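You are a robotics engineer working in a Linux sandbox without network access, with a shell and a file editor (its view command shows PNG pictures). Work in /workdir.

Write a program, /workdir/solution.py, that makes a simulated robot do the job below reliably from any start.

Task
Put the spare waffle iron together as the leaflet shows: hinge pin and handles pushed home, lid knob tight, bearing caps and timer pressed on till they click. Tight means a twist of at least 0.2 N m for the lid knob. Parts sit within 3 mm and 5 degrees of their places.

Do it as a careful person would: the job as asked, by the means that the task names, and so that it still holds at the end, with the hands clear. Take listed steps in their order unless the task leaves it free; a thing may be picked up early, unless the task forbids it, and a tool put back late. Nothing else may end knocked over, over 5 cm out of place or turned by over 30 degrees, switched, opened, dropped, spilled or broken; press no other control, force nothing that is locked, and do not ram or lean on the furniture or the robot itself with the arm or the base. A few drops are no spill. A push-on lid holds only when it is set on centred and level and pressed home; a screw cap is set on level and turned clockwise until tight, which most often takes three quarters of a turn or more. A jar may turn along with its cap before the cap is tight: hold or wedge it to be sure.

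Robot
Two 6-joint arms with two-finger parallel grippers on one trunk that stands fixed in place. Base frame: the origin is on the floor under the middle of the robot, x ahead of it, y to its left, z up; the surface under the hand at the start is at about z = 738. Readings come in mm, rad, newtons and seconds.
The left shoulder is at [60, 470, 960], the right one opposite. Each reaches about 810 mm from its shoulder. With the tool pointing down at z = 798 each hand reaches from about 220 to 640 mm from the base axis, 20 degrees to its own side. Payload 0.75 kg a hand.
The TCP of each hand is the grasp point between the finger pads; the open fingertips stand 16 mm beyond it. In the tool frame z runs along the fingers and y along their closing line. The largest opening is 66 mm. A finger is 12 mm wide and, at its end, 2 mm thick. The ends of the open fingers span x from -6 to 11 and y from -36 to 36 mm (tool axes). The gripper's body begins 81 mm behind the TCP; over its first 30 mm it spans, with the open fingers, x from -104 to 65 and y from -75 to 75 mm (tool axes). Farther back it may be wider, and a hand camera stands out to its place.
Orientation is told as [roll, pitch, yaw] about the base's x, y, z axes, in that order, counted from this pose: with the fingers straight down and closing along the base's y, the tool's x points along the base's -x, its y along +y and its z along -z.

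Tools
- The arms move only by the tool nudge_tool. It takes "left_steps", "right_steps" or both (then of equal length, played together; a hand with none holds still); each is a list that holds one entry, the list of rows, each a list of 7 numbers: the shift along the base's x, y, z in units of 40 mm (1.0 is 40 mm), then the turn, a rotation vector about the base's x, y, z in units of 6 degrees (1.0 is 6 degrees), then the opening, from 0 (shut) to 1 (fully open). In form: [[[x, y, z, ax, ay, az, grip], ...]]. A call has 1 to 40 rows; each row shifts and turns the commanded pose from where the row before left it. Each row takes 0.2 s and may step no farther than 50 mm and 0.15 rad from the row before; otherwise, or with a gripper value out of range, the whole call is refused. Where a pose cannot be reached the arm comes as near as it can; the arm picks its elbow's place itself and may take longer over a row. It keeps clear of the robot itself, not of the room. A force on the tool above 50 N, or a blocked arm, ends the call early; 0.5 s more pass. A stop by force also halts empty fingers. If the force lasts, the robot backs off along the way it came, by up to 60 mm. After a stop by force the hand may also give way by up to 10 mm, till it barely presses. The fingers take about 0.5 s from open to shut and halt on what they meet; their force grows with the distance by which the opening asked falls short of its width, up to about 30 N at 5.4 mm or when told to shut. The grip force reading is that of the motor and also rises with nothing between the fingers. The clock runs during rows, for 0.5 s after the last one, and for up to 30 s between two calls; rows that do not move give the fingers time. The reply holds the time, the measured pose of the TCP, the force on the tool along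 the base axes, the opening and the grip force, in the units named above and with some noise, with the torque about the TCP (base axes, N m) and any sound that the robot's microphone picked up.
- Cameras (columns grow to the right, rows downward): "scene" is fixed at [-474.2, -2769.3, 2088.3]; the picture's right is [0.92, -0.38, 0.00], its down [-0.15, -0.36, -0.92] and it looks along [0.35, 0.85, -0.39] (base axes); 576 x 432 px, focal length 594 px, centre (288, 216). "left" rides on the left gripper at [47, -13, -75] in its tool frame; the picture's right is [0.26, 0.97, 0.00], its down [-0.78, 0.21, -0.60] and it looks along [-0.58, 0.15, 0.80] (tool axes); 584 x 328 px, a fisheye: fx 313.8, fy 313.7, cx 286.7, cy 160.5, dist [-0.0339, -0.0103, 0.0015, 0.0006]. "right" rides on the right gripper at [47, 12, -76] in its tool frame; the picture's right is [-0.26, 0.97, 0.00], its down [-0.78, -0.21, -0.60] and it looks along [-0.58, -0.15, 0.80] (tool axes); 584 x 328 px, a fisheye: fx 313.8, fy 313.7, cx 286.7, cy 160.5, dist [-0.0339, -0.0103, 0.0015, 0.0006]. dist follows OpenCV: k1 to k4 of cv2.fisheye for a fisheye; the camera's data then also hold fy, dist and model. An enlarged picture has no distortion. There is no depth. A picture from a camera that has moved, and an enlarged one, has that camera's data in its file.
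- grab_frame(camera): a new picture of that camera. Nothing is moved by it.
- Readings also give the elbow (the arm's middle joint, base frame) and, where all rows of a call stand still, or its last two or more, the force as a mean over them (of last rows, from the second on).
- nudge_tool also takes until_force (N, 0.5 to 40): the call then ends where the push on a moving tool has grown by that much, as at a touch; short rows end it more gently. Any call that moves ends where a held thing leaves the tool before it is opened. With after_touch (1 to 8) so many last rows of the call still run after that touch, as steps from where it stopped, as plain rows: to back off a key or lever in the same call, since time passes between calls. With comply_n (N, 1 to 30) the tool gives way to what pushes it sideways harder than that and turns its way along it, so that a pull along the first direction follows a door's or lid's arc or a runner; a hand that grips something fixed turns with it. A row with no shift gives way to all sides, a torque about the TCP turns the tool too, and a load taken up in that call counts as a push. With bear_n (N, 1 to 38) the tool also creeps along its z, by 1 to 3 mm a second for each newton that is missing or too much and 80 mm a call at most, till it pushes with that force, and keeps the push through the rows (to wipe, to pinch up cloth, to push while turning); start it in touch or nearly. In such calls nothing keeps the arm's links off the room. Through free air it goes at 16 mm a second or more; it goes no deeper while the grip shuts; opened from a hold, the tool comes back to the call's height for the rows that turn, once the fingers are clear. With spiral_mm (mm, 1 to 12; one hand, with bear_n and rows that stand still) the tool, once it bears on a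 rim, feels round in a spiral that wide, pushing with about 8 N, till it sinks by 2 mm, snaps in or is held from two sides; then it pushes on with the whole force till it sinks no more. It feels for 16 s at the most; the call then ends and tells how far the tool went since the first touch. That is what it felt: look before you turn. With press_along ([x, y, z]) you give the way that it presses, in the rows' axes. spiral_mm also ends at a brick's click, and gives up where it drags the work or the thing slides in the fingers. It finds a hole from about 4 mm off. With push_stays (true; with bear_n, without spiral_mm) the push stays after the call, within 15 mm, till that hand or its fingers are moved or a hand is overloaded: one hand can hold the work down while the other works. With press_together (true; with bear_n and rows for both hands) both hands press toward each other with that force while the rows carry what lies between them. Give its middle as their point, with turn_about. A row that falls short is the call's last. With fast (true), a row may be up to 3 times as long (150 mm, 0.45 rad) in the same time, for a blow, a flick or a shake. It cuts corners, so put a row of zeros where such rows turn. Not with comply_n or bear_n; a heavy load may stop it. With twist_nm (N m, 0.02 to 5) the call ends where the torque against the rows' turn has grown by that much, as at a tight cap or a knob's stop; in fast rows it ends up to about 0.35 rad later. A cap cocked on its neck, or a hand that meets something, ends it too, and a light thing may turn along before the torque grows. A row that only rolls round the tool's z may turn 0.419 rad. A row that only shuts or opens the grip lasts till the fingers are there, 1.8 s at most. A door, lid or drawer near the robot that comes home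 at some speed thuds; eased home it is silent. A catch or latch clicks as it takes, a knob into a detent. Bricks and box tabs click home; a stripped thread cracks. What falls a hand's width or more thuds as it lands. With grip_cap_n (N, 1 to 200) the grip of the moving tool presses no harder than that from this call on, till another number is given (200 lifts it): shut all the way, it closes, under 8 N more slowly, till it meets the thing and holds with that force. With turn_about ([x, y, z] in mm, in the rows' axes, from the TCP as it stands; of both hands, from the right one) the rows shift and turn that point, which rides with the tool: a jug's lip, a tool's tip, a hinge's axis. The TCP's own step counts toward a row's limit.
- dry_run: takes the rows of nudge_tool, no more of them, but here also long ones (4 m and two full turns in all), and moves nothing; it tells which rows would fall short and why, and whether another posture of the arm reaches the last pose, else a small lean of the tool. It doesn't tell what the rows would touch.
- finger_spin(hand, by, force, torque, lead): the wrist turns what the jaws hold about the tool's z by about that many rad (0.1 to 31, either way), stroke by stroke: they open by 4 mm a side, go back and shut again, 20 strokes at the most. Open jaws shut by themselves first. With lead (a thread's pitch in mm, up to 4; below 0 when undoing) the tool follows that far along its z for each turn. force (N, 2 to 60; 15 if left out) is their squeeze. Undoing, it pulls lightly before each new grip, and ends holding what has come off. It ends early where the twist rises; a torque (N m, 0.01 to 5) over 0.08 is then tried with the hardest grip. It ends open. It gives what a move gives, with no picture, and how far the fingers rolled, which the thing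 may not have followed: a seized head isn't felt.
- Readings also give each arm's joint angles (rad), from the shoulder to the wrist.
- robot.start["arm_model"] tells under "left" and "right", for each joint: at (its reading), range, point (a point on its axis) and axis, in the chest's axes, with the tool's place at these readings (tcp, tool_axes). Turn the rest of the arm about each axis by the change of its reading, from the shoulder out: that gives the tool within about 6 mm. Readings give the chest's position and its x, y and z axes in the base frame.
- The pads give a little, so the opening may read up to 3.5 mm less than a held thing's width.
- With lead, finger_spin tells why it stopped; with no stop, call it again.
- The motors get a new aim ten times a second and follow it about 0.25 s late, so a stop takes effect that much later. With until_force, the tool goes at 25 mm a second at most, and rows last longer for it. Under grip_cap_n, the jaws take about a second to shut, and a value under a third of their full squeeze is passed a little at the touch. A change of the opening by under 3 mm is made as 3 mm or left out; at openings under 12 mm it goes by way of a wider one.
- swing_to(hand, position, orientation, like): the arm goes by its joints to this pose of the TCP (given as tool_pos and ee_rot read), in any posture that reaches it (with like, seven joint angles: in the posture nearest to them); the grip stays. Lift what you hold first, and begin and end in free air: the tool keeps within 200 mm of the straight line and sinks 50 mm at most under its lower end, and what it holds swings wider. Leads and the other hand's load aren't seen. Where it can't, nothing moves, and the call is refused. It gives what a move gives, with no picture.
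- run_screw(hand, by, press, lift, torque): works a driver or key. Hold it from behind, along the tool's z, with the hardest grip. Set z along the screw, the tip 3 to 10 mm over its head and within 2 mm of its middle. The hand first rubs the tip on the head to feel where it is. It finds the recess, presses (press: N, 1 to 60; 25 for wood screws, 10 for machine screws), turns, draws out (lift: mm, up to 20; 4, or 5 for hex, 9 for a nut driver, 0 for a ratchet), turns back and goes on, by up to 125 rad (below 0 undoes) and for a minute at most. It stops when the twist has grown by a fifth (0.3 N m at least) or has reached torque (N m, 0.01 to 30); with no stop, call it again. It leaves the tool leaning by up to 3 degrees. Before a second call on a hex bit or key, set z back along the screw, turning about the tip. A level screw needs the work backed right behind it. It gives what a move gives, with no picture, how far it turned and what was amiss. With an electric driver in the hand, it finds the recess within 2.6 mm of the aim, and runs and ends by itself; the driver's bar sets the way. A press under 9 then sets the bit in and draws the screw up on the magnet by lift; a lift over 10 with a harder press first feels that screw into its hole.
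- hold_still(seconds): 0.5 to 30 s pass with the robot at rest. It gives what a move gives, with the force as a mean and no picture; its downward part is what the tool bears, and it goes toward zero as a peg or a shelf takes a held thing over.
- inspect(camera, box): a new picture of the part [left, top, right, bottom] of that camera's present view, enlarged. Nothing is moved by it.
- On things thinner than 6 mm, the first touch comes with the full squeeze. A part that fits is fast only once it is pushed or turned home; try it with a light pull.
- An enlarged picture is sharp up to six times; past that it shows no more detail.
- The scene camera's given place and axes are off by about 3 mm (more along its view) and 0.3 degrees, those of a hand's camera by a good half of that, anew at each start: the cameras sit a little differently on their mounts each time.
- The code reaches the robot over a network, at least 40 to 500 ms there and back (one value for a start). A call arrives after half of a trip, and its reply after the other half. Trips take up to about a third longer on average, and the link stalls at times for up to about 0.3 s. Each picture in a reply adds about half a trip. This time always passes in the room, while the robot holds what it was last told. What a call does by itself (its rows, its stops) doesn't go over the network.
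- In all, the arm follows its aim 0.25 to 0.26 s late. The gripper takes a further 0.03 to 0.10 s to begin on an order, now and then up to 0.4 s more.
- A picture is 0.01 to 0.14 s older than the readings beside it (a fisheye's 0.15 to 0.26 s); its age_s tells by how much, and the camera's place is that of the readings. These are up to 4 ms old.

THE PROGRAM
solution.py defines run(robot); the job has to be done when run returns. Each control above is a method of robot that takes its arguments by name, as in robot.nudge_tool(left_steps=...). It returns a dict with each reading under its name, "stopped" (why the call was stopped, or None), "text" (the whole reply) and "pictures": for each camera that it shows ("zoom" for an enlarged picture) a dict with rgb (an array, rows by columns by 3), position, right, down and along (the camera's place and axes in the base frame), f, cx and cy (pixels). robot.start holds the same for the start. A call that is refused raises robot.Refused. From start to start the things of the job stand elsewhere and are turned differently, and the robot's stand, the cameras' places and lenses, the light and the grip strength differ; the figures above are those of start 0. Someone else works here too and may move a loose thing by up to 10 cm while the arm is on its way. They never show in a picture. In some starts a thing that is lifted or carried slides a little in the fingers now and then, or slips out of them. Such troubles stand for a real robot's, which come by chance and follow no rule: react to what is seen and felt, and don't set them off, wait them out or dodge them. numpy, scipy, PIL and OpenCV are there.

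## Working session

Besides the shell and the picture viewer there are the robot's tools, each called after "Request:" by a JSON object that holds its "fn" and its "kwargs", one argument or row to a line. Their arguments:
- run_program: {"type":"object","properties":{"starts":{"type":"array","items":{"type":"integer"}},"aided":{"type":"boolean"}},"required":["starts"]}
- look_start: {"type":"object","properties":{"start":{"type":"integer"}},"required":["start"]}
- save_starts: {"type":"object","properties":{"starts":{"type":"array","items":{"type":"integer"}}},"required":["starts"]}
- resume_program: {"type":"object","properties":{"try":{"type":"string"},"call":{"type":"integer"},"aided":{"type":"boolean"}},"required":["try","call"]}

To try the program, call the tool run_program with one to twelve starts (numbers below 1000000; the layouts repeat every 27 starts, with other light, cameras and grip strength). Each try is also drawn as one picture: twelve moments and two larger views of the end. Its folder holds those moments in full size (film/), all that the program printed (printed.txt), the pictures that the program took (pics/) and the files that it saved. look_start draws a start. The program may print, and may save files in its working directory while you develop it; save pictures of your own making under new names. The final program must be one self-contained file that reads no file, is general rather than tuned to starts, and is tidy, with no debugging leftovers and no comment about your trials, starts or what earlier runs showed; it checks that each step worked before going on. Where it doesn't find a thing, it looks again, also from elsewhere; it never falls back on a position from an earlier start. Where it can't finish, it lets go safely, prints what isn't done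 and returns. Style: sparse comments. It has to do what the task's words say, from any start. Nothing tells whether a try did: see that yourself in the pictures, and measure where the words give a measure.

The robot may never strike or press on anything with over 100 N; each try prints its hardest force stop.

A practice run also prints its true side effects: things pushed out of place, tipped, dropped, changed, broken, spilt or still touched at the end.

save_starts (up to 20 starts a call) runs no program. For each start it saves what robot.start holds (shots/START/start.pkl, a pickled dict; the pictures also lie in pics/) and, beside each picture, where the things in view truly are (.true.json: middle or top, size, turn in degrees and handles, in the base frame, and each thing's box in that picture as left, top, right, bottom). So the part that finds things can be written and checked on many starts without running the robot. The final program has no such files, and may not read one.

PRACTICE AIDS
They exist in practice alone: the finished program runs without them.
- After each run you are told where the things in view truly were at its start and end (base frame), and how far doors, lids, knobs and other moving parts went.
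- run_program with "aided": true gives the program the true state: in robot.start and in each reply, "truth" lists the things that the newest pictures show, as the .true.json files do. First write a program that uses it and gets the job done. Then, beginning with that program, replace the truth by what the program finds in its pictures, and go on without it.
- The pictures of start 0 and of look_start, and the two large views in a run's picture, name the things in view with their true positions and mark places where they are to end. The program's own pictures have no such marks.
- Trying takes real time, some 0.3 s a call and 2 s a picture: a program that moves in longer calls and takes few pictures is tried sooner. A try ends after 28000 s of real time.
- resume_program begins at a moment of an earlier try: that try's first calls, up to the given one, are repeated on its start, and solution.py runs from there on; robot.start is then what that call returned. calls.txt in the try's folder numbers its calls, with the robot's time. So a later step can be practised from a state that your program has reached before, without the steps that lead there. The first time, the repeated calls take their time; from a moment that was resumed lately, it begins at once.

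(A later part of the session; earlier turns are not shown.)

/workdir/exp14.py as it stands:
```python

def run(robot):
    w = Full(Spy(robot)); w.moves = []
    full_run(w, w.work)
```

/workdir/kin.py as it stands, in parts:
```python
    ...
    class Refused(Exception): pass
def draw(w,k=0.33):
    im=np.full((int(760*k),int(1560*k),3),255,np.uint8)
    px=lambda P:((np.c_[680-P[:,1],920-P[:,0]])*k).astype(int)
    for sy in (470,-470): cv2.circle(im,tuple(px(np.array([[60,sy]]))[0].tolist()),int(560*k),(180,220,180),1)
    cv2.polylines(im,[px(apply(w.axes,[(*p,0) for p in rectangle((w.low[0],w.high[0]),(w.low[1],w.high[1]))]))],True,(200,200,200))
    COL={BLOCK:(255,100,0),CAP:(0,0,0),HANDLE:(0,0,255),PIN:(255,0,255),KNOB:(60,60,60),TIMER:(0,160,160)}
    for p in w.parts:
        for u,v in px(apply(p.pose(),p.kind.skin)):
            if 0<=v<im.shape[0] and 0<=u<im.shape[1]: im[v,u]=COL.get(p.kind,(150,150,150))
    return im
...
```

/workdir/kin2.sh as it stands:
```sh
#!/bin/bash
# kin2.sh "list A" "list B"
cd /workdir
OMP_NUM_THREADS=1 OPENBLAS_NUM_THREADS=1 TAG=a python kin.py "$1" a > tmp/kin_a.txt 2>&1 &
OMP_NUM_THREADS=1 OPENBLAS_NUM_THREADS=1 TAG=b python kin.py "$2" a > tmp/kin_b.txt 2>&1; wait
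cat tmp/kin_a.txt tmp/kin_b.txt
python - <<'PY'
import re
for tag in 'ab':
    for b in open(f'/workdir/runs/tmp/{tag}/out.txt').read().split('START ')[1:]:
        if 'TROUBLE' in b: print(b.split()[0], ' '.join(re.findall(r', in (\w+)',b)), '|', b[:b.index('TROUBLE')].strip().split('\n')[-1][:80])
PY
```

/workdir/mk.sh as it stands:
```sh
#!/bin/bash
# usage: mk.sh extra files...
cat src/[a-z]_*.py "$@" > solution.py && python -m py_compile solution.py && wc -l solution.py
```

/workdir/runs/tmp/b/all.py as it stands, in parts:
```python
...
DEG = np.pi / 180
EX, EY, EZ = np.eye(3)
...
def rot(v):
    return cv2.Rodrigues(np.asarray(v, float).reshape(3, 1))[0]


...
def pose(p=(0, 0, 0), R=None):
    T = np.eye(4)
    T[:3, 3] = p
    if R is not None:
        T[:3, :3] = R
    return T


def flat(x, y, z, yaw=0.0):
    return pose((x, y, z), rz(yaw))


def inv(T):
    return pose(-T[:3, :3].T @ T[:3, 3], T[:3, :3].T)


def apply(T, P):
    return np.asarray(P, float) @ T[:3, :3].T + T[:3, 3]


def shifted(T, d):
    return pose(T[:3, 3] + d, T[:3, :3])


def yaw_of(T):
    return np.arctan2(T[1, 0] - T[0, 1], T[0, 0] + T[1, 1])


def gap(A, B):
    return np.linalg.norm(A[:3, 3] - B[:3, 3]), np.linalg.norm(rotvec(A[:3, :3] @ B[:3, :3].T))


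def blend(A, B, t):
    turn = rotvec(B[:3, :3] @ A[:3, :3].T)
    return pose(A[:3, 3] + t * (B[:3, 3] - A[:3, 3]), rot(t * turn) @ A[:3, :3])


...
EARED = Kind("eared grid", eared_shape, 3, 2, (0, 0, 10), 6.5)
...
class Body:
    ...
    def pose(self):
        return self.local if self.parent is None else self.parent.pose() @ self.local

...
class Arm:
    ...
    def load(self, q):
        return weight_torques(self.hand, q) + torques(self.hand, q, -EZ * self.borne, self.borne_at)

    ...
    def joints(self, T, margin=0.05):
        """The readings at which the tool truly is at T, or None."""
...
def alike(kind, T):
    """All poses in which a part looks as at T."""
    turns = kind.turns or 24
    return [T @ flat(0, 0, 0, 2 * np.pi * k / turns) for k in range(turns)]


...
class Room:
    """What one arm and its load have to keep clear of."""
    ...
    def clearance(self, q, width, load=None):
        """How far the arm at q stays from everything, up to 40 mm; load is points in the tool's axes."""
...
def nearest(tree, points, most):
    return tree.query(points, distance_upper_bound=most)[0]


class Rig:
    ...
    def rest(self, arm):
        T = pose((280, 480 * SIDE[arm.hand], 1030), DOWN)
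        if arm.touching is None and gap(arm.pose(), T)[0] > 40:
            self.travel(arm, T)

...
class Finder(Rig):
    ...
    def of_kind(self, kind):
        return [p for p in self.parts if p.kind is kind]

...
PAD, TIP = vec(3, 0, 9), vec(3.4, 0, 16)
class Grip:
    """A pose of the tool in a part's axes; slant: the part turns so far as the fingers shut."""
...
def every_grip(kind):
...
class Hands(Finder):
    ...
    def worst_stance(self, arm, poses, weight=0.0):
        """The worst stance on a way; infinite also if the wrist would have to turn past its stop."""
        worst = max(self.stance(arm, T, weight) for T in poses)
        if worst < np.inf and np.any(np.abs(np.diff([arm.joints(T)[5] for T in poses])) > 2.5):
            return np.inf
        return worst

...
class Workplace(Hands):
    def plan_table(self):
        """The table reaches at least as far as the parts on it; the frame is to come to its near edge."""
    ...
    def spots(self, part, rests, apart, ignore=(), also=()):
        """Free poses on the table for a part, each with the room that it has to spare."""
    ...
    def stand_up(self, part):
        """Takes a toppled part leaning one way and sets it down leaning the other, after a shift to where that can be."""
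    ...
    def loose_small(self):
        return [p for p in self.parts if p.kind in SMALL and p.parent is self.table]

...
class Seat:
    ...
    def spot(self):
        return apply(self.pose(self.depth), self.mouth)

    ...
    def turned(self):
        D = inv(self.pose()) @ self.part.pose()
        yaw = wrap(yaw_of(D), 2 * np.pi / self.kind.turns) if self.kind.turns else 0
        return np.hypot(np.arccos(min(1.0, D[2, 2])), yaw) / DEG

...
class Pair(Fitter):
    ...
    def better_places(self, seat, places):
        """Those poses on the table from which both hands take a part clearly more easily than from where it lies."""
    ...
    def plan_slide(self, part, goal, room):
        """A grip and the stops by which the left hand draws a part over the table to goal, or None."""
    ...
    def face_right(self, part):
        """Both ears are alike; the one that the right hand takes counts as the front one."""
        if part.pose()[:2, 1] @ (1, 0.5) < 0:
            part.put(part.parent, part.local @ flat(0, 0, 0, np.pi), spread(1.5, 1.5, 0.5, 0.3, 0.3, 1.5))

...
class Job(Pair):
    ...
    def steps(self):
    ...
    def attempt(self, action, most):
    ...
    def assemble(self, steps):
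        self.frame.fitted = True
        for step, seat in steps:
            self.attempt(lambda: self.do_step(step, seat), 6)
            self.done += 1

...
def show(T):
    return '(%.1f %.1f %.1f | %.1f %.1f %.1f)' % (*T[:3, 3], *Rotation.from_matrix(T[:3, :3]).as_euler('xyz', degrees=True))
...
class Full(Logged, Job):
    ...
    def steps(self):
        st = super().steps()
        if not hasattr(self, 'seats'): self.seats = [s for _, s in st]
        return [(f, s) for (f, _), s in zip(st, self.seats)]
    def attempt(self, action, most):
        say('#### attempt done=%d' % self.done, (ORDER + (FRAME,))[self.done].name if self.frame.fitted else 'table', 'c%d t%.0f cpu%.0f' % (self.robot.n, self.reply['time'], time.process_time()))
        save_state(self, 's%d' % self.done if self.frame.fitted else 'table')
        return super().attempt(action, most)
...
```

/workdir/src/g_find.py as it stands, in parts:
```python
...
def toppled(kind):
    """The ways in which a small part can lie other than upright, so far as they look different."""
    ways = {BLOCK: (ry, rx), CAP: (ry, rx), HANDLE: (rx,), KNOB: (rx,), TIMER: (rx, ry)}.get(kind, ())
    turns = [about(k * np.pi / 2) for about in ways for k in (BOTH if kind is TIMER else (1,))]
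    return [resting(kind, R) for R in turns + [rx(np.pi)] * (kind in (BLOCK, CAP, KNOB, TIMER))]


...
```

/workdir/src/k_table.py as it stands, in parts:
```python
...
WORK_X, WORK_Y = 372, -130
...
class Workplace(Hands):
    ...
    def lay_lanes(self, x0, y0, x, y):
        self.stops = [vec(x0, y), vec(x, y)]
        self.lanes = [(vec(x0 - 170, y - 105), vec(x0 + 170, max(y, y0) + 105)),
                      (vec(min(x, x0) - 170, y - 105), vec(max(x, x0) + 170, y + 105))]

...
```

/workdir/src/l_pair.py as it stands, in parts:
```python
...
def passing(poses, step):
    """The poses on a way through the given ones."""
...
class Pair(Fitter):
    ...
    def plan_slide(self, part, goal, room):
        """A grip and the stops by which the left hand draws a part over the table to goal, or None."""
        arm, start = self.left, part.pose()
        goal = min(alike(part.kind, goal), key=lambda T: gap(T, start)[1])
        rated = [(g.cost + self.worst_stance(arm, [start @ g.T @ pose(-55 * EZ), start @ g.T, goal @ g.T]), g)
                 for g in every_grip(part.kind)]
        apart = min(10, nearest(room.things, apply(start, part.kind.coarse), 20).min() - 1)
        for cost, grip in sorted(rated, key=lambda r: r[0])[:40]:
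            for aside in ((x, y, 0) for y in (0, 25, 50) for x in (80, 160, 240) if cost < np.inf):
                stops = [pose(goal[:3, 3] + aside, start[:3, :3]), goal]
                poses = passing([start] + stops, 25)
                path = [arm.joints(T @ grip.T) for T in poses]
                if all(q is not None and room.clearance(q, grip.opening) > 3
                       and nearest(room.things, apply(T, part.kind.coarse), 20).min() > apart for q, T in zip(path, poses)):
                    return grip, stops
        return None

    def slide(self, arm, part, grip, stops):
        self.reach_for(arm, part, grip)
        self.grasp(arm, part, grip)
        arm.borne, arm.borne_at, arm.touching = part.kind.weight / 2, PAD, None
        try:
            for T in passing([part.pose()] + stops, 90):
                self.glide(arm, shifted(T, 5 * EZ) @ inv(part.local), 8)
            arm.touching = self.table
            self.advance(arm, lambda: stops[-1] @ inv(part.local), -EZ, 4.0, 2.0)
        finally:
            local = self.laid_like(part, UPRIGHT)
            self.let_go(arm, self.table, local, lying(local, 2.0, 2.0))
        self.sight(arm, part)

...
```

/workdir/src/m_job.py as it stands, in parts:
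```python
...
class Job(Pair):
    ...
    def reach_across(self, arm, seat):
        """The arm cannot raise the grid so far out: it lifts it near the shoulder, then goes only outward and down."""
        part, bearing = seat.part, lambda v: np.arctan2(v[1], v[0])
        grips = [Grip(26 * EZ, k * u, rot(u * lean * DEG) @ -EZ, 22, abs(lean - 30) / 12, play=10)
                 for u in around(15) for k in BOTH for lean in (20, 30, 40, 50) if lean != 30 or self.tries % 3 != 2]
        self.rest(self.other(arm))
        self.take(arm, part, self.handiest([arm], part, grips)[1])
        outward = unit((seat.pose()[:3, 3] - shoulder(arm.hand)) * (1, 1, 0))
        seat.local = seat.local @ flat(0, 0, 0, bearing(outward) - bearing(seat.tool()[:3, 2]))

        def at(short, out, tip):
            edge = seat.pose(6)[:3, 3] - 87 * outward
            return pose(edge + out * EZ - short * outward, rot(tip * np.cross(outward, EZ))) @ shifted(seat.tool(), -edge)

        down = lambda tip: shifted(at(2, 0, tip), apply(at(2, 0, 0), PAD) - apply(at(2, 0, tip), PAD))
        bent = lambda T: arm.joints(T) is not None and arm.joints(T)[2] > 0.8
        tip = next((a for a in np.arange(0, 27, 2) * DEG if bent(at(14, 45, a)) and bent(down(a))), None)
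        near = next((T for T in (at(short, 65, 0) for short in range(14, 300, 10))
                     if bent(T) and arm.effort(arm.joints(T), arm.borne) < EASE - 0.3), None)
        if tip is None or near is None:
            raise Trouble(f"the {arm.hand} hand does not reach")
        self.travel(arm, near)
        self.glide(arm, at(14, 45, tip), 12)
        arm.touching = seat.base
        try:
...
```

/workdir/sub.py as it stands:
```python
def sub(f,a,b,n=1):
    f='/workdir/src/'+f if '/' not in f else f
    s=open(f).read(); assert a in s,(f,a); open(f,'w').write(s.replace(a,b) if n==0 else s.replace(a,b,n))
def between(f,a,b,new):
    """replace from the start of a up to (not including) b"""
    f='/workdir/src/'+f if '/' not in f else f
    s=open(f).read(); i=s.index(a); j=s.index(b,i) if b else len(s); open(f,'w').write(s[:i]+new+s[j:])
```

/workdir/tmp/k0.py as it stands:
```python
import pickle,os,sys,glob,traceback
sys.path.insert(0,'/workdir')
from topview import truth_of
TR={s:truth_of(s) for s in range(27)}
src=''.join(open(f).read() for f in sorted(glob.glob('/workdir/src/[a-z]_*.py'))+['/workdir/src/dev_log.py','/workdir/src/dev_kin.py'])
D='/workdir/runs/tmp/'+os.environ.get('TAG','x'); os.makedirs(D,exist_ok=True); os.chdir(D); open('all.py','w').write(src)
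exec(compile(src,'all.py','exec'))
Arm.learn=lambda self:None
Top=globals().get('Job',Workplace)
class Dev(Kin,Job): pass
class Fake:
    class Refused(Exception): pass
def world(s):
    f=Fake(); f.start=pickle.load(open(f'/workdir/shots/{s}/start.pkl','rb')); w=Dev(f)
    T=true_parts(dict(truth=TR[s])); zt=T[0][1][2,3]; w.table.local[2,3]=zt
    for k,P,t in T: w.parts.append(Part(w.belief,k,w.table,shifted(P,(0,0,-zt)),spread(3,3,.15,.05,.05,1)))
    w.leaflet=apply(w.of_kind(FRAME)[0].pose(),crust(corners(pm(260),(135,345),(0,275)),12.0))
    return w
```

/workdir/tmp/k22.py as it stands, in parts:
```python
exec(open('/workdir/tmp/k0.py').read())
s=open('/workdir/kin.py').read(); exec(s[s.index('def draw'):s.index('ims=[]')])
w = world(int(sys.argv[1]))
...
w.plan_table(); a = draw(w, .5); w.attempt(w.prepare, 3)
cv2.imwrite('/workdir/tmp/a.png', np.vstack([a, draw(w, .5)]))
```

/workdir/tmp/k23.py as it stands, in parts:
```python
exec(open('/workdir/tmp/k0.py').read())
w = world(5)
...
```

```bash
cd /workdir && cat > tmp/p.py <<'E'
from sub import *
between('k_table.py', "        along = lambda work_y", "            self.lay_lanes(0, 0, x, y)", '''        for work_y in WORK_Y - np.arange(0, 81, 20):
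            x = (work_y - apply(self.axes, (0, y, 0))[1]) / self.axes[1, 0]
''')
E
sleep 420; cat tmp/kin_a.txt tmp/kin_b.txt | grep -o "trouble.*\|[0-9]* 15 .*" ; PYTHONPATH=. python tmp/p.py
```

```text
2 15 ok calls 704 pics 209 cpu 79 [ 369.38 -130.  ]
6 15 ok calls 707 pics 208 cpu 72 [ 395.08 -131.9 ]
trouble bossed grid the bossed grid is too far out to be lifted
8 15 ok calls 714 pics 211 cpu 87 [ 366.41 -130.  ]
10 15 ok calls 695 pics 206 cpu 91 [ 388.2  -124.16]
12 15 ok calls 681 pics 207 cpu 85 [ 384.06 -130.  ]
14 15 ok calls 719 pics 213 cpu 77 [ 353.58 -130.  ]
trouble bossed grid the bossed grid is too far out to be lifted
16 15 ok calls 698 pics 207 cpu 77 [ 378.05 -130.  ]
18 15 ok calls 705 pics 209 cpu 82 [ 358.63 -132.84]
20 15 ok calls 742 pics 217 cpu 87 [ 349.21 -125.79]
22 15 ok calls 702 pics 209 cpu 83 [ 376.12 -130.  ]
trouble bossed grid the left hand does not reach
trouble bossed grid the left hand does not reach
trouble bossed grid the left hand does not reach
trouble bossed grid the left hand does not reach
trouble bossed grid the left hand does not reach
trouble bossed grid the left hand does not reach
24 15 bossed grid: the left hand does not reach calls 575 pics 157 cpu 91 [ 399.46 -120.  ]
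trouble bossed grid the bossed grid is too far out to be lifted
5 15 ok calls 726 pics 214 cpu 76 [442.79 -90.  ]
3 15 ok calls 685 pics 206 cpu 79 [ 399.87 -120.  ]
7 15 ok calls 724 pics 214 cpu 85 [ 378.42 -130.  ]
9 15 ok calls 737 pics 218 cpu 72 [ 358.88 -130.  ]
11 15 ok calls 734 pics 218 cpu 90 [ 353.58 -130.  ]
13 15 ok calls 745 pics 222 cpu 90 [ 385.12 -130.  ]
15 15 ok calls 708 pics 210 cpu 83 [ 376.83 -130.  ]
17 15 ok calls 711 pics 212 cpu 92 [ 377.03 -130.  ]
19 15 ok calls 753 pics 222 cpu 81 [ 433.17 -100.  ]
21 15 ok calls 696 pics 210 cpu 101 [ 355.67 -135.39]
23 15 ok calls 717 pics 214 cpu 83 [ 374.62 -130.  ]
```

```bash
cd /workdir && sleep 60; sed -n '/START 24/,$p' runs/tmp/a/out.txt | sed -n '/step bossed/,$p' | grep -v "^ *[~^]*$" | cut -c1-150 | head -42;  for s in 8 16; do sed -n "/START $s/,\$p" runs/tmp/a/out.txt | sed -n '/step bossed/,/step lid/p' | grep "take\|put r" | head -5; done
```

```text
 step bossed grid
  take bossed grid left r 552 tilt 30 slant 0
TROUBLE the left hand does not reach
Traceback (most recent call last):
  File "all.py", line 3363, in attempt
    return action()
  File "all.py", line 3400, in <lambda>
    self.attempt(lambda: self.do_step(step, seat), 6)
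  File "all.py", line 3647, in do_step
    self.doing = seat.kind.name; say(' step', seat.kind.name); super().do_step(step, seat)
  File "all.py", line 3380, in do_step
    step(seat)
  File "all.py", line 3220, in fit_bossed
    self.reach_across(self.left, seat)
  File "all.py", line 3192, in reach_across
    raise Trouble(f"the {arm.hand} hand does not reach")
Trouble: the left hand does not reach
     put r 465 tilt 30 effort 9.9
 step bossed grid
  take bossed grid left r 472 tilt 30 slant 0
TROUBLE the left hand does not reach
Traceback (most recent call last):
  File "all.py", line 3363, in attempt
    return action()
  File "all.py", line 3400, in <lambda>
    self.attempt(lambda: self.do_step(step, seat), 6)
  File "all.py", line 3647, in do_step
    self.doing = seat.kind.name; say(' step', seat.kind.name); super().do_step(step, seat)
  File "all.py", line 3380, in do_step
    step(seat)
  File "all.py", line 3220, in fit_bossed
    self.reach_across(self.left, seat)
  File "all.py", line 3192, in reach_across
    raise Trouble(f"the {arm.hand} hand does not reach")
Trouble: the left hand does not reach
     put r 395 tilt 30 effort 9.5
 step bossed grid
  take bossed grid left r 396 tilt 20 slant 0
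TROUBLE the left hand does not reach
Traceback (most recent call last):
  File "all.py", line 3363, in attempt
    return action()
  File "all.py", line 3663, in take
    super().take(arm, part, grip)
  File "all.py", line 3663, in take
    super().take(arm, part, grip)
```

```bash
cd /workdir && cat > tmp/p.py <<'E'
from sub import *
sub('m_job.py', '''Grip(26 * EZ, k * u, rot(u * lean * DEG) @ -EZ, 22, abs(lean - 30) / 12, play=10)
                 for u in around(15) for k in BOTH for lean in (20, 30, 40, 50) if lean != 30 or self.tries % 3 != 2]''',
'''Grip(26 * EZ, -u, rot(u * lean * DEG) @ -EZ, 22, abs(lean - 30 + 3 * self.tries) / 15, play=10)
                 for u in around(15) for lean in (20, 30, 40, 50)]''')
sub('m_job.py', "np.arange(0, 27, 2)", "np.arange(0, 31, 2)")
E
PYTHONPATH=. python tmp/p.py; ./mk.sh src/dev_log.py exp14.py;  cat tmp/kin_a.txt tmp/kin_b.txt | grep -o "2[56] 15 .*"; ./kin2.sh "[24,4,8]" "[5,19,16]" | grep -o "trouble.*\|[0-9]* 15 .*"; grep -A3 "take bossed" runs/tmp/[ab]/out.txt | grep "take boss\|put r" | cut -c20-
```

```text
3619 solution.py
  take bossed grid left r 699 tilt 40 slant 0
     put r 638 tilt 40 effort 12.0
  take bossed grid left r 640 tilt 30 slant 0
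     put r 707 tilt 44 effort 13.1
  take bossed grid left r 685 tilt 30 slant 0
     put r 702 tilt 42 effort 13.1
  take bossed grid left r 703 tilt 40 slant 0
     put r 624 tilt 40 effort 11.7
  take bossed grid left r 625 tilt 30 slant 0
     put r 674 tilt 34 effort 12.7grep: (standard input): binary file matches
grep: runs/tmp/a/out.txt: binary file matches
```

```bash
cd /workdir && cat tmp/kin_all.txt tmp/kin_a.txt tmp/kin_b.txt | grep -a -o "trouble.*\|[0-9]* 15 .*" | tail -14; pgrep -f kin.py
```

```text
trouble eared grid the hands do not both get at the eared grid
trouble eared grid the hands do not both get at the eared grid
trouble eared grid the hands do not both get at the eared grid
trouble eared grid the hands do not both get at the eared grid
trouble eared grid the hands do not both get at the eared grid
trouble eared grid the hands do not both get at the eared grid
26 15 eared grid: the hands do not both get at the eared grid calls 421 pics 125 cpu 282 [ 406.82 -120.  ]
trouble bossed grid the bossed grid is too far out to be lifted
5 15 ok calls 718 pics 211 cpu 72 [ 441.3  -132.49]
19 15 ok calls 753 pics 222 cpu 81 [ 435.26 -130.  ]
trouble bossed grid the bossed grid is too far out to be lifted
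16 15 ok calls 698 pics 207 cpu 73 [ 378.05 -130.  ]
trouble bossed grid the bossed grid is too far out to be lifted
25 15 ok calls 698 pics 209 cpu 85 [ 393.09 -120.  ]
```

```bash
cd /workdir && cat > tmp/k24.py <<'E'
exec(open('/workdir/tmp/k0.py').read())
s=open('/workdir/kin.py').read(); exec(s[s.index('def draw'):s.index('ims=[]')])
WORK_Y = int(sys.argv[2])
w = world(int(sys.argv[1]))
for arm in w.arms: w.rest(arm)
w.plan_table(); w.attempt(w.prepare, 3); st = w.steps(); w.assemble(st[:7])
cv2.imwrite('/workdir/tmp/a.png', draw(w, .5))
seat = st[7][1]; part = seat.part = w.of_kind(EARED)[0]
w.robot = None; pickle.dump([(p.kind.name, p.pose()) for p in w.parts], open('/workdir/tmp/e26.pkl','wb'))
corner = apply(w.frame.local, (-270, -20, 0))
places = [T for turn in (25, 40, 55) for _, T in sorted(w.spots(part, [flat(0, 0, 0, turn * DEG)], 14, w.loose_small()), key=lambda spot: np.linalg.norm(spot[1][:3, 3] - corner))[:40:4]]
w.face_right(part); room = Room(w, w.left, False, [part] + w.loose_small())
print(show(part.pose()), show(w.frame.pose()))
for c, T in w.better_places(seat, places): print(round(c,1), show(T), bool(w.plan_slide(part, w.table.pose() @ T, room)))
start = part.pose()
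for g in every_grip(EARED):
    c = w.worst_stance(w.left, [start @ g.T @ pose(-55 * EZ), start @ g.T])
    if c < 9: print(apply(g.T, PAD).round(), round(np.arccos(-g.T[2,2]*.9999)/DEG), round(c,1), round(room.clearance(w.left.joints(start @ g.T), g.opening)), end=' | ')
E
rm -f tmp/a.png; python tmp/k24.py 26 -120 | cut -c1-1500
```

```text
 mv hou   both housi [441. 272.] -128 0.9 (-116, 20, 32, 9.9) (232, 20, 14, 10.5)(644.0 44.0 743.0 | 0.0 0.0 -91.0) (406.8 -120.0 743.0 | 0.0 0.0 -90.0)
2.9 (410.8 162.0 0.0 | 0.0 0.0 -50.0) False
2.9 (400.8 152.0 0.0 | 0.0 0.0 -50.0) False
3.0 (420.8 162.0 0.0 | 0.0 0.0 -50.0) False
3.3 (400.8 192.0 0.0 | 0.0 0.0 -50.0) False
3.5 (400.8 222.0 0.0 | 0.0 0.0 -35.0) False
3.6 (430.8 192.0 0.0 | 0.0 0.0 -50.0) False
3.7 (430.8 182.0 0.0 | 0.0 0.0 -50.0) False
3.9 (450.8 152.0 0.0 | 0.0 0.0 -65.0) False
3.9 (410.8 162.0 0.0 | 0.0 0.0 -65.0) False
4.0 (430.8 202.0 0.0 | 0.0 0.0 -50.0) False
4.0 (420.8 162.0 0.0 | 0.0 0.0 -65.0) False
4.6 (430.8 172.0 0.0 | 0.0 0.0 -65.0) False
[   0. -106.   15.] 20 0.8 -3 | [   0. -106.   15.] 20 0.8 -8 | [   0. -106.   15.] 30 0.6 -7 | [   0. -106.   15.] 30 0.6 -8 | [-79.  29.  26.] 40 1.0 18 | [-79.  29.  26.] 40 0.8 17 | [-83.  15.  26.] 40 0.9 18 | [-83.  15.  26.] 40 0.7 17 | [-84.   0.  26.] 40 0.8 18 | [-84.   0.  26.] 40 0.8 17 | [-84.   0.  26.] 30 1.0 18 | [-84.   0.  26.] 30 1.0 17 | [-83. -15.  26.] 40 0.9 18 | [-83. -15.  26.] 40 0.9 17 | [-83. -15.  26.] 30 1.0 18 | [-79. -29.  26.] 40 1.0 4 | [-79. -29.  26.] 40 1.0 17 | [ 29. -79.  26.] 30 1.0 18 | [ 29. -79.  26.] 40 0.8 17 | [ 29. -79.  26.] 40 0.8 18 | [ 42. -73.  26.] 40 0.7 17 | [ 42. -73.  26.] 40 0.9 18 | [ 54. -64.  26.] 40 0.8 17 | [ 54. -64.  26.] 40 1.0 18 | 
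```

View /workdir/tmp/a.png

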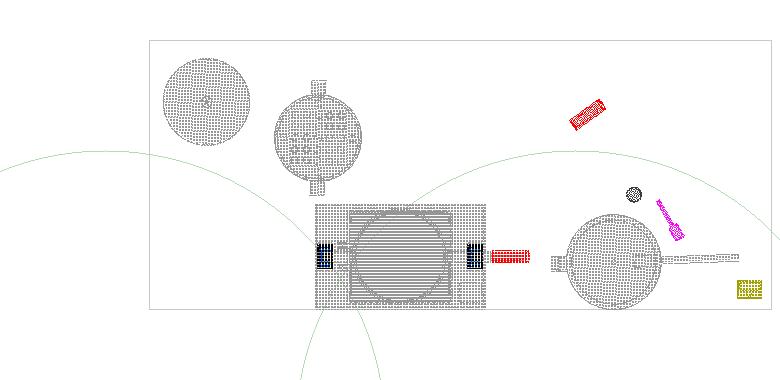

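```bash
cd /workdir && cat > tmp/p.py <<'E'
from sub import *
between('l_pair.py', "        apart = min(10, nearest(room.things, apply(start", "    def slide(", '''        spare = lambda T: nearest(room.things, apply(T, part.kind.coarse), 20).min()
        ways = [[pose(goal[:3, 3] + (x, y, 0), turned[:3, :3]), goal]
                for y in (0, 25, 50, -25, -50) for x in (80, 160, 240, 120, 200) for turned in (start, goal)]
        least = min(10 - 2 * self.tries, spare(start) - 1)
        ways = [stops for stops in ways if all(spare(T) > max(least, 2) for T in passing([start] + stops, 15))]
        for cost, grip in sorted(rated, key=lambda r: r[0])[:40]:
            for stops in ways if cost < np.inf else ():
                path = (arm.joints(T @ grip.T) for T in passing([start] + stops, 25))
                if all(q is not None and room.clearance(q, grip.opening) > 3 for q in path):
                    return grip, stops
        return None

''')
E
PYTHONPATH=. python tmp/p.py; python tmp/k24.py 26 -120 | head -13 & python tmp/k24.py 26 -110 | head -13; wait
```

```text
 mv hou   both housi [441. 272.] -128 0.9 (-116, 20, 32, 9.8) (232, 20, 11, 10.5)(644.0 44.0 743.0 | 0.0 0.0 -91.0) (406.8 -110.0 743.0 | 0.0 0.0 -90.0)
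3.0 (400.8 162.0 0.0 | 0.0 0.0 -50.0) False
3.1 (410.8 172.0 0.0 | 0.0 0.0 -50.0) False
3.2 (420.8 172.0 0.0 | 0.0 0.0 -50.0) False
3.6 (400.8 202.0 0.0 | 0.0 0.0 -50.0) False
3.7 (400.8 232.0 0.0 | 0.0 0.0 -35.0) False
4.0 (430.8 202.0 0.0 | 0.0 0.0 -50.0) False
4.0 (430.8 192.0 0.0 | 0.0 0.0 -50.0) False
4.2 (410.8 172.0 0.0 | 0.0 0.0 -65.0) False
4.2 (450.8 162.0 0.0 | 0.0 0.0 -65.0) False
4.3 (420.8 172.0 0.0 | 0.0 0.0 -65.0) False
4.4 (430.8 212.0 0.0 | 0.0 0.0 -50.0) False
[   0. -106.   15.] 20 0.8 -3 | [   0. -106.   15.] 20 0.8 -9 | [   0. -106.   15.] 30 0.6 -8 | [   0. -106.   15.] 30 0.6 -9 | [-79.  29.  26.] 40 1.0 18 | [-79.  29.  26.] 40 0.8 17 | [-83.  15.  26.] 40 0.9 18 | [-83.  15.  26.] 40 0.7 17 | [-84.   0.  26.] 40 0.8 18 | [-84.   0.  26.] 40 0.8 17 | [-84.   0.  26.] 30 1.0 18 | [-84.   0.  26.] 30 1.0 17 | [-83. -15.  26.] 40 0.9 16 | [-83. -15.  26.] 40 0.9 17 | [-83. -15.  26.] 30 1.0 18 | [-79. -29.  26.] 40 1.0 3 | [-79. -29.  26.] 40 1.0 17 | [ 29. -79.  26.] 30 1.0 18 | [ 29. -79.  26.] 40 0.8 17 | [ 29. -79.  26.] 40 0.8 18 | [ 42. -73.  26.] 40 0.7 17 | [ 42. -73.  26.] 40 0.9 18 | [ 54. -64.  26.] 40 0.8 17 | [ 54. -64.  26.] 40 1.0 18 |  mv hou   both housi [441. 272.] -128 0.9 (-116, 20, 32, 9.9) (232, 20, 14, 10.5)(644.0 44.0 743.0 | 0.0 0.0 -91.0) (406.8 -120.0 743.0 | 0.0 0.0 -90.0)
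2.9 (410.8 162.0 0.0 | 0.0 0.0 -50.0) False
2.9 (400.8 152.0 0.0 | 0.0 0.0 -50.0) False
3.0 (420.8 162.0 0.0 | 0.0 0.0 -50.0) False
3.3 (400.8 192.0 0.0 | 0.0 0.0 -50.0) False
3.5 (400.8 222.0 0.0 | 0.0 0.0 -35.0) False
3.6 (430.8 192.0 0.0 | 0.0 0.0 -50.0) False
3.7 (430.8 182.0 0.0 | 0.0 0.0 -50.0) False
3.9 (450.8 152.0 0.0 | 0.0 0.0 -65.0) False
3.9 (410.8 162.0 0.0 | 0.0 0.0 -65.0) False
4.0 (430.8 202.0 0.0 | 0.0 0.0 -50.0) False
4.0 (420.8 162.0 0.0 | 0.0 0.0 -65.0) False
4.6 (430.8 172.0 0.0 | 0.0 0.0 -65.0) False
```

```bash
cd /workdir && cat > tmp/k25.py <<'E'
exec(open('/workdir/tmp/k0.py').read())
w = world(26)
for p, (n, T) in zip(w.parts, pickle.load(open('/workdir/tmp/e26.pkl','rb'))):
    assert p.kind.name == n; p.local = inv(w.table.pose()) @ T
part = w.of_kind(EARED)[0]; arm = w.left; start = part.pose(); goal = flat(400.8, 162, start[2,3], -50*DEG)
room = Room(w, w.left, False, [part])
spare = lambda T: nearest(room.things, apply(T, part.kind.coarse), 20).min()
ways = [[pose(goal[:3, 3] + (x, y, 0), turned[:3, :3]), goal] for y in (0, 25, 50, -25, -50) for x in (80, 160, 240, 120, 200) for turned in (start, goal)]
print(spare(start), [round(min(99, min(spare(T) for T in passing([start]+s, 15)))) for s in ways])
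for g in every_grip(EARED):
    c = w.worst_stance(arm, [start @ g.T @ pose(-55 * EZ), start @ g.T, goal @ g.T])
    if c < 99: print(apply(g.T, PAD).round(), c, [None if (q := arm.joints(T @ g.T)) is None else round(room.clearance(q, g.opening)) for T in passing([start] + ways[2], 25)])
E
python tmp/k25.py
```

```text
15.486265444392389 [1, 0, 6, 1, 0, 0, 2, 0, 0, 0, 1, 0, 1, 1, 0, 0, 4, 0, 0, 0, 3, 1, 0, 0, 0, 0, 4, 0, 0, 0, 0, 0, 3, 1, 0, 0, 0, 0, 1, 1, 0, 0, 0, 0, 0, 0, 1, 0, 0, 0]
[   0. -106.   15.] 0.7816167728863751 [-6, 5, 0, 7, 7, 7, 7, 7, 7, 7, 3, 1, 2, 4, 7]
[   0. -106.   15.] 0.8127737221483681 [-8, -1, -7, 7, 7, 7, 7, 7, 7, 7, 3, 2, 3, 7, 7]
[   0. -106.   15.] 0.6550802795121379 [-8, -3, -7, 6, 6, 6, 6, 6, 6, 6, 4, 2, 6, 6, 6]
[-79.  29.  26.] 1.0111784443467573 [18, 18, 18, None, None, None, None, 18, 18, 18, 18, 18, 18, 18, 16]
[-79.  29.  26.] 0.9284758518765236 [17, 17, 17, None, None, None, None, None, 17, 17, 17, 17, 17, 17, 17]
[-83.  15.  26.] 0.877103415816451 [18, 18, 18, 18, 18, None, 18, 18, 18, 18, 18, 18, 18, 18, 13]
[-83.  15.  26.] 0.8894572384489718 [17, 17, 17, 17, 17, None, 17, 17, 17, 17, 17, 17, 17, 17, 17]
[-84.   0.  26.] 0.7939363954444713 [18, 18, 18, 18, 18, 18, 18, 18, 18, 18, 18, 18, 18, 18, 15]
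[-84.   0.  26.] 0.8583101003107904 [17, 17, 17, 17, 17, 17, 17, 17, 17, 17, 17, 17, 17, 17, 17]
[-84.   0.  26.] 1.0183063519035875 [18, 18, 18, 18, 18, 18, 18, 18, 18, 18, 18, 18, 18, 18, 18]
[-84.   0.  26.] 1.0192496261585686 [17, 17, 17, 17, 17, 17, 17, 17, 17, 17, 17, 17, 17, 17, 17]
[-83. -15.  26.] 0.8636875543999731 [18, 18, 18, 18, 18, 18, 18, 18, 18, 18, 18, 18, 18, 18, 18]
[-83. -15.  26.] 0.8541032382212933 [17, 17, 17, 17, 17, 17, 17, 17, 17, 17, 17, 17, 17, 17, 17]
[-83. -15.  26.] 1.028771381777077 [18, 18, 18, 18, 18, 18, 18, 18, 18, 18, 18, 18, 18, 18, 18]
[-79. -29.  26.] 1.0288398903118154 [17, 18, 18, 18, 18, 18, 18, 18, 18, 18, 18, 18, 18, 18, 18]
[-79. -29.  26.] 1.0369195890215932 [17, 17, 17, 17, 17, 17, 17, 17, 17, 17, 17, 17, 17, 17, 17]
[ 54. -64.  26.] 0.8931257668458891 [17, 12, 11, 13, None, None, None, None, None, None, 0, 1, 4, 8, 12]
```

```bash
cd /workdir && cat > tmp/p.py <<'E'
from sub import *
between('l_pair.py', "        ways = [[pose(goal[:3, 3] + (x, y, 0)", "        for cost, grip in sorted(rated, key=lambda r: r[0])[:40]", '''        astray = lambda T, aside: shifted(T, aside + dice.randn(3) * (30, 25, 0)) @ flat(0, 0, 0, 0.3 * dice.randn())
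        ways = [[astray(start, (0, 40, 0)), astray(goal, (150, 15, 0)), goal] for _ in range(400)]
        least = max(2, min(10 - 2 * self.tries, spare(start) - 2))
        ways = [stops for stops in ways if all(spare(T) > least for T in stops)]
        ways = [stops for stops in ways if all(spare(T) > least for T in passing([start] + stops, 15))]
        ways.sort(key=lambda stops: sum(1 + max(0, 20 - spare(T)) / 2 for T in passing([start] + stops, 25)))
''')
sub('l_pair.py', "        arm, start = self.left, part.pose()\n", "        arm, start, dice = self.left, part.pose(), self.belief.dice\n")
sub('l_pair.py', "for stops in ways if cost < np.inf else ():", "for stops in ways[:12 * (cost < np.inf)]:")
E
PYTHONPATH=. python tmp/p.py; time (python tmp/k24.py 26 -120 | head -13 | cut -c1-100 & python tmp/k24.py 26 -110 | head -12| cut -c1-100; wait)
```

```text
 mv hou   both housi [441. 272.] -128 0.9 (-116, 20, 32, 9.8) (232, 20, 11, 10.5)(644.0 44.0 743.0 |
3.0 (400.8 162.0 0.0 | 0.0 0.0 -50.0) False
3.1 (410.8 172.0 0.0 | 0.0 0.0 -50.0) False
3.2 (420.8 172.0 0.0 | 0.0 0.0 -50.0) False
3.6 (400.8 202.0 0.0 | 0.0 0.0 -50.0) False
3.7 (400.8 232.0 0.0 | 0.0 0.0 -35.0) False
4.0 (430.8 202.0 0.0 | 0.0 0.0 -50.0) True
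4.0 (430.8 192.0 0.0 | 0.0 0.0 -50.0) True
4.2 (410.8 172.0 0.0 | 0.0 0.0 -65.0) False
4.2 (450.8 162.0 0.0 | 0.0 0.0 -65.0) True
4.3 (420.8 172.0 0.0 | 0.0 0.0 -65.0) False
4.4 (430.8 212.0 0.0 | 0.0 0.0 -50.0) False
 mv hou   both housi [441. 272.] -128 0.9 (-116, 20, 32, 9.9) (232, 20, 14, 10.5)(644.0 44.0 743.0 |
2.9 (410.8 162.0 0.0 | 0.0 0.0 -50.0) True
2.9 (400.8 152.0 0.0 | 0.0 0.0 -50.0) True
3.0 (420.8 162.0 0.0 | 0.0 0.0 -50.0) False
3.3 (400.8 192.0 0.0 | 0.0 0.0 -50.0) False
3.5 (400.8 222.0 0.0 | 0.0 0.0 -35.0) False
3.6 (430.8 192.0 0.0 | 0.0 0.0 -50.0) True
3.7 (430.8 182.0 0.0 | 0.0 0.0 -50.0) True
3.9 (450.8 152.0 0.0 | 0.0 0.0 -65.0) False
3.9 (410.8 162.0 0.0 | 0.0 0.0 -65.0) True
4.0 (430.8 202.0 0.0 | 0.0 0.0 -50.0) False
4.0 (420.8 162.0 0.0 | 0.0 0.0 -65.0) True
4.6 (430.8 172.0 0.0 | 0.0 0.0 -65.0) True
real	1m24.250s
user	2m38.529s
sys	0m0.489s
```

```bash
cd /workdir && cat > tmp/p.py <<'E'
from sub import *
between('l_pair.py', "    def plan_slide(", "    def slide(", '''    def free_way(self, part, goal, room):
        """Stops by which a flat part gets over the table to goal, or None."""
        start, dice, rim = part.pose(), self.belief.dice, part.kind.coarse
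        rim = rim[np.linalg.norm(rim[:, :2], axis=1) > 84]
        spare = lambda stops: nearest(room.things, [apply(T, rim) for T in passing([start] + stops, 15)], 22).min(1)
        best = np.inf, [shifted(blend(start, goal, k / 4), (0, 40, 0)) for k in (1, 2, 3)] + [goal]
        for k in range(450):
            stops, step = list(best[1]), dice.randn(4) * (40, 40, 0, 0.4) * dice.rand()
            stops[k % 3] = stops[k % 3] @ flat(*step)
            best = min(best, (np.sum(1 + np.maximum(0, 22 - spare(stops)) ** 3 / 80), stops), key=lambda b: b[0])
        return best[1] if spare(best[1]).min() > max(3, 8 - 2 * self.tries) else None

    def plan_slide(self, part, goal, room):
        """A grip and the stops by which the left hand draws a part over the table to goal, or None."""
        arm, start = self.left, part.pose()
        stops = self.free_way(part, min(alike(part.kind, goal), key=lambda T: gap(T, start)[1]), room)
        poses = [start] + passing([start] + (stops or []), 25)
        rated = [(g.cost + self.worst_stance(arm, [start @ g.T @ pose(-55 * EZ)] + [T @ g.T for T in poses]), g)
                 for g in every_grip(part.kind) if stops]
        for cost, grip in sorted(rated, key=lambda r: r[0]):
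            if cost < np.inf and all(room.clearance(arm.joints(T @ grip.T), grip.opening) > 3 for T in poses):
                return grip, stops
        return None

''')
E
PYTHONPATH=. python tmp/p.py; time (python tmp/k24.py 26 -120 | head -13 | cut -c1-100 & python tmp/k24.py 26 -110 | head -12| cut -c1-100; wait)
```

```text
 mv hou   both housi [441. 272.] -128 0.9 (-116, 20, 32, 9.9) (232, 20, 14, 10.5)(644.0 44.0 743.0 |
2.9 (410.8 162.0 0.0 | 0.0 0.0 -50.0) True
2.9 (400.8 152.0 0.0 | 0.0 0.0 -50.0) True
3.0 (420.8 162.0 0.0 | 0.0 0.0 -50.0) True
3.3 (400.8 192.0 0.0 | 0.0 0.0 -50.0) True
3.5 (400.8 222.0 0.0 | 0.0 0.0 -35.0) True
3.6 (430.8 192.0 0.0 | 0.0 0.0 -50.0) True
3.7 (430.8 182.0 0.0 | 0.0 0.0 -50.0) True
3.9 (450.8 152.0 0.0 | 0.0 0.0 -65.0) True
3.9 (410.8 162.0 0.0 | 0.0 0.0 -65.0) True
4.0 (430.8 202.0 0.0 | 0.0 0.0 -50.0) True
4.0 (420.8 162.0 0.0 | 0.0 0.0 -65.0) True
4.6 (430.8 172.0 0.0 | 0.0 0.0 -65.0) True
 mv hou   both housi [441. 272.] -128 0.9 (-116, 20, 32, 9.8) (232, 20, 11, 10.5)(644.0 44.0 743.0 |
3.0 (400.8 162.0 0.0 | 0.0 0.0 -50.0) True
3.1 (410.8 172.0 0.0 | 0.0 0.0 -50.0) True
3.2 (420.8 172.0 0.0 | 0.0 0.0 -50.0) True
3.6 (400.8 202.0 0.0 | 0.0 0.0 -50.0) True
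3.7 (400.8 232.0 0.0 | 0.0 0.0 -35.0) True
4.0 (430.8 202.0 0.0 | 0.0 0.0 -50.0) True
4.0 (430.8 192.0 0.0 | 0.0 0.0 -50.0) True
4.2 (410.8 172.0 0.0 | 0.0 0.0 -65.0) True
4.2 (450.8 162.0 0.0 | 0.0 0.0 -65.0) False
4.3 (420.8 172.0 0.0 | 0.0 0.0 -65.0) True
4.4 (430.8 212.0 0.0 | 0.0 0.0 -50.0) True
real	2m58.727s
user	5m34.244s
sys	0m0.417s
```

```bash
cd /workdir && cat > tmp/p.py <<'E'
from sub import *
sub('l_pair.py', "= part.kind.weight / 2, PAD, None", "= part.kind.weight / 4, PAD, None")
E
PYTHONPATH=. python tmp/p.py; grep -n "def toppled" -A12 src/g_find.py; cat > tmp/k26.py <<'E'
exec(open('/workdir/tmp/k0.py').read())
for s, kind, n in eval(sys.argv[1]):
    w = world(s); t0 = time.process_time()
    for arm in w.arms: w.rest(arm)
    w.plan_table(); p = w.of_kind(kind)[0]
    p.local = flat(*p.local[:2,3], 0, yaw_of(p.local)) @ toppled(kind)[n % len(toppled(kind))]
    try: w.stand_up(p); r = 'ok'
    except Trouble as e: r = e
    print(s, kind.name, n, r, w.calls, round(time.process_time() - t0), show(p.pose()), flush=True)
E
(TAG=a python tmp/k26.py "[(14,BLOCK,0),(14,BLOCK,1),(14,BLOCK,2),(3,BLOCK,0),(3,CAP,0),(3,CAP,2),(7,TIMER,0),(7,KNOB,0)]" & TAG=b python kin.py "[26,0]" a; wait)
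```

```text
15:def toppled(kind):
16-    """The ways in which a small part can lie other than upright, so far as they look different."""
17-    ways = {BLOCK: (ry, rx), CAP: (ry, rx), HANDLE: (rx,), KNOB: (rx,), TIMER: (rx, ry)}.get(kind, ())
18-    turns = [about(k * np.pi / 2) for about in ways for k in (BOTH if kind is TIMER else (1,))]
19-    return [resting(kind, R) for R in turns + [rx(np.pi)] * (kind in (BLOCK, CAP, KNOB, TIMER))]
20-
21-
22-def colours(view):
23-    """How much each pixel is red, blue, dark, green, or none of these."""
24-    if not hasattr(view, "colours"):
25-        rgb = cv2.GaussianBlur(view.rgb.astype(np.float32), (0, 0), 1.0)
26-        light = rgb.mean(2)
27-        r, g, b = np.moveaxis(rgb + 8, 2, 0)
14 bearing block 0 ok 36 5 (468.5 -510.4 735.0 | 0.0 0.0 173.0)
14 bearing block 1 ok 34 6 (463.6 -550.1 735.0 | 0.0 0.0 -97.0)
14 bearing block 2 ok 69 8 (414.3 -705.2 735.0 | 0.0 0.0 143.0)
3 bearing block 0 ok 35 4 (333.9 -164.8 748.0 | 0.0 0.0 180.0)
3 bearing cap 0 ok 18 4 (473.9 -434.8 748.0 | 0.0 0.0 150.0)
3 bearing cap 2 ok 51 8 (493.9 -424.8 748.0 | 0.0 0.0 120.0)
7 timer 0 ok 35 4 (498.1 -578.2 737.0 | 0.0 0.0 32.0)
7 lid knob 0 ok 20 3 (519.9 -627.5 737.0 | 0.0 0.0 -178.0)
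 mv hou   both housi [411. 272.] -121 1.0 (-116, 20, 32, 10.2) (232, 20, 14, 10.1)   both eared [411. 152.] -50 2.9 (-64, 40, 18, 10.7) (0, 30, 6, 10.5)26 15 ok calls 709 pics 214 cpu 90 [ 406.82 -130.  ]
 mv hou   both housi [382. 279.] -115 1.3 (-116, 10, 32, 10.3) (232, 10, 3, 10.5)   both eared [373. 177.] -44 2.9 (-64, 40, 17, 10.6) (0, 30, 6, 10.5)0 15 ok calls 741 pics 217 cpu 94 [ 388.22 -134.31]
```

```bash
cd /workdir && ./mk.sh src/dev_log.py exp14.py
```

```text
3626 solution.py
```

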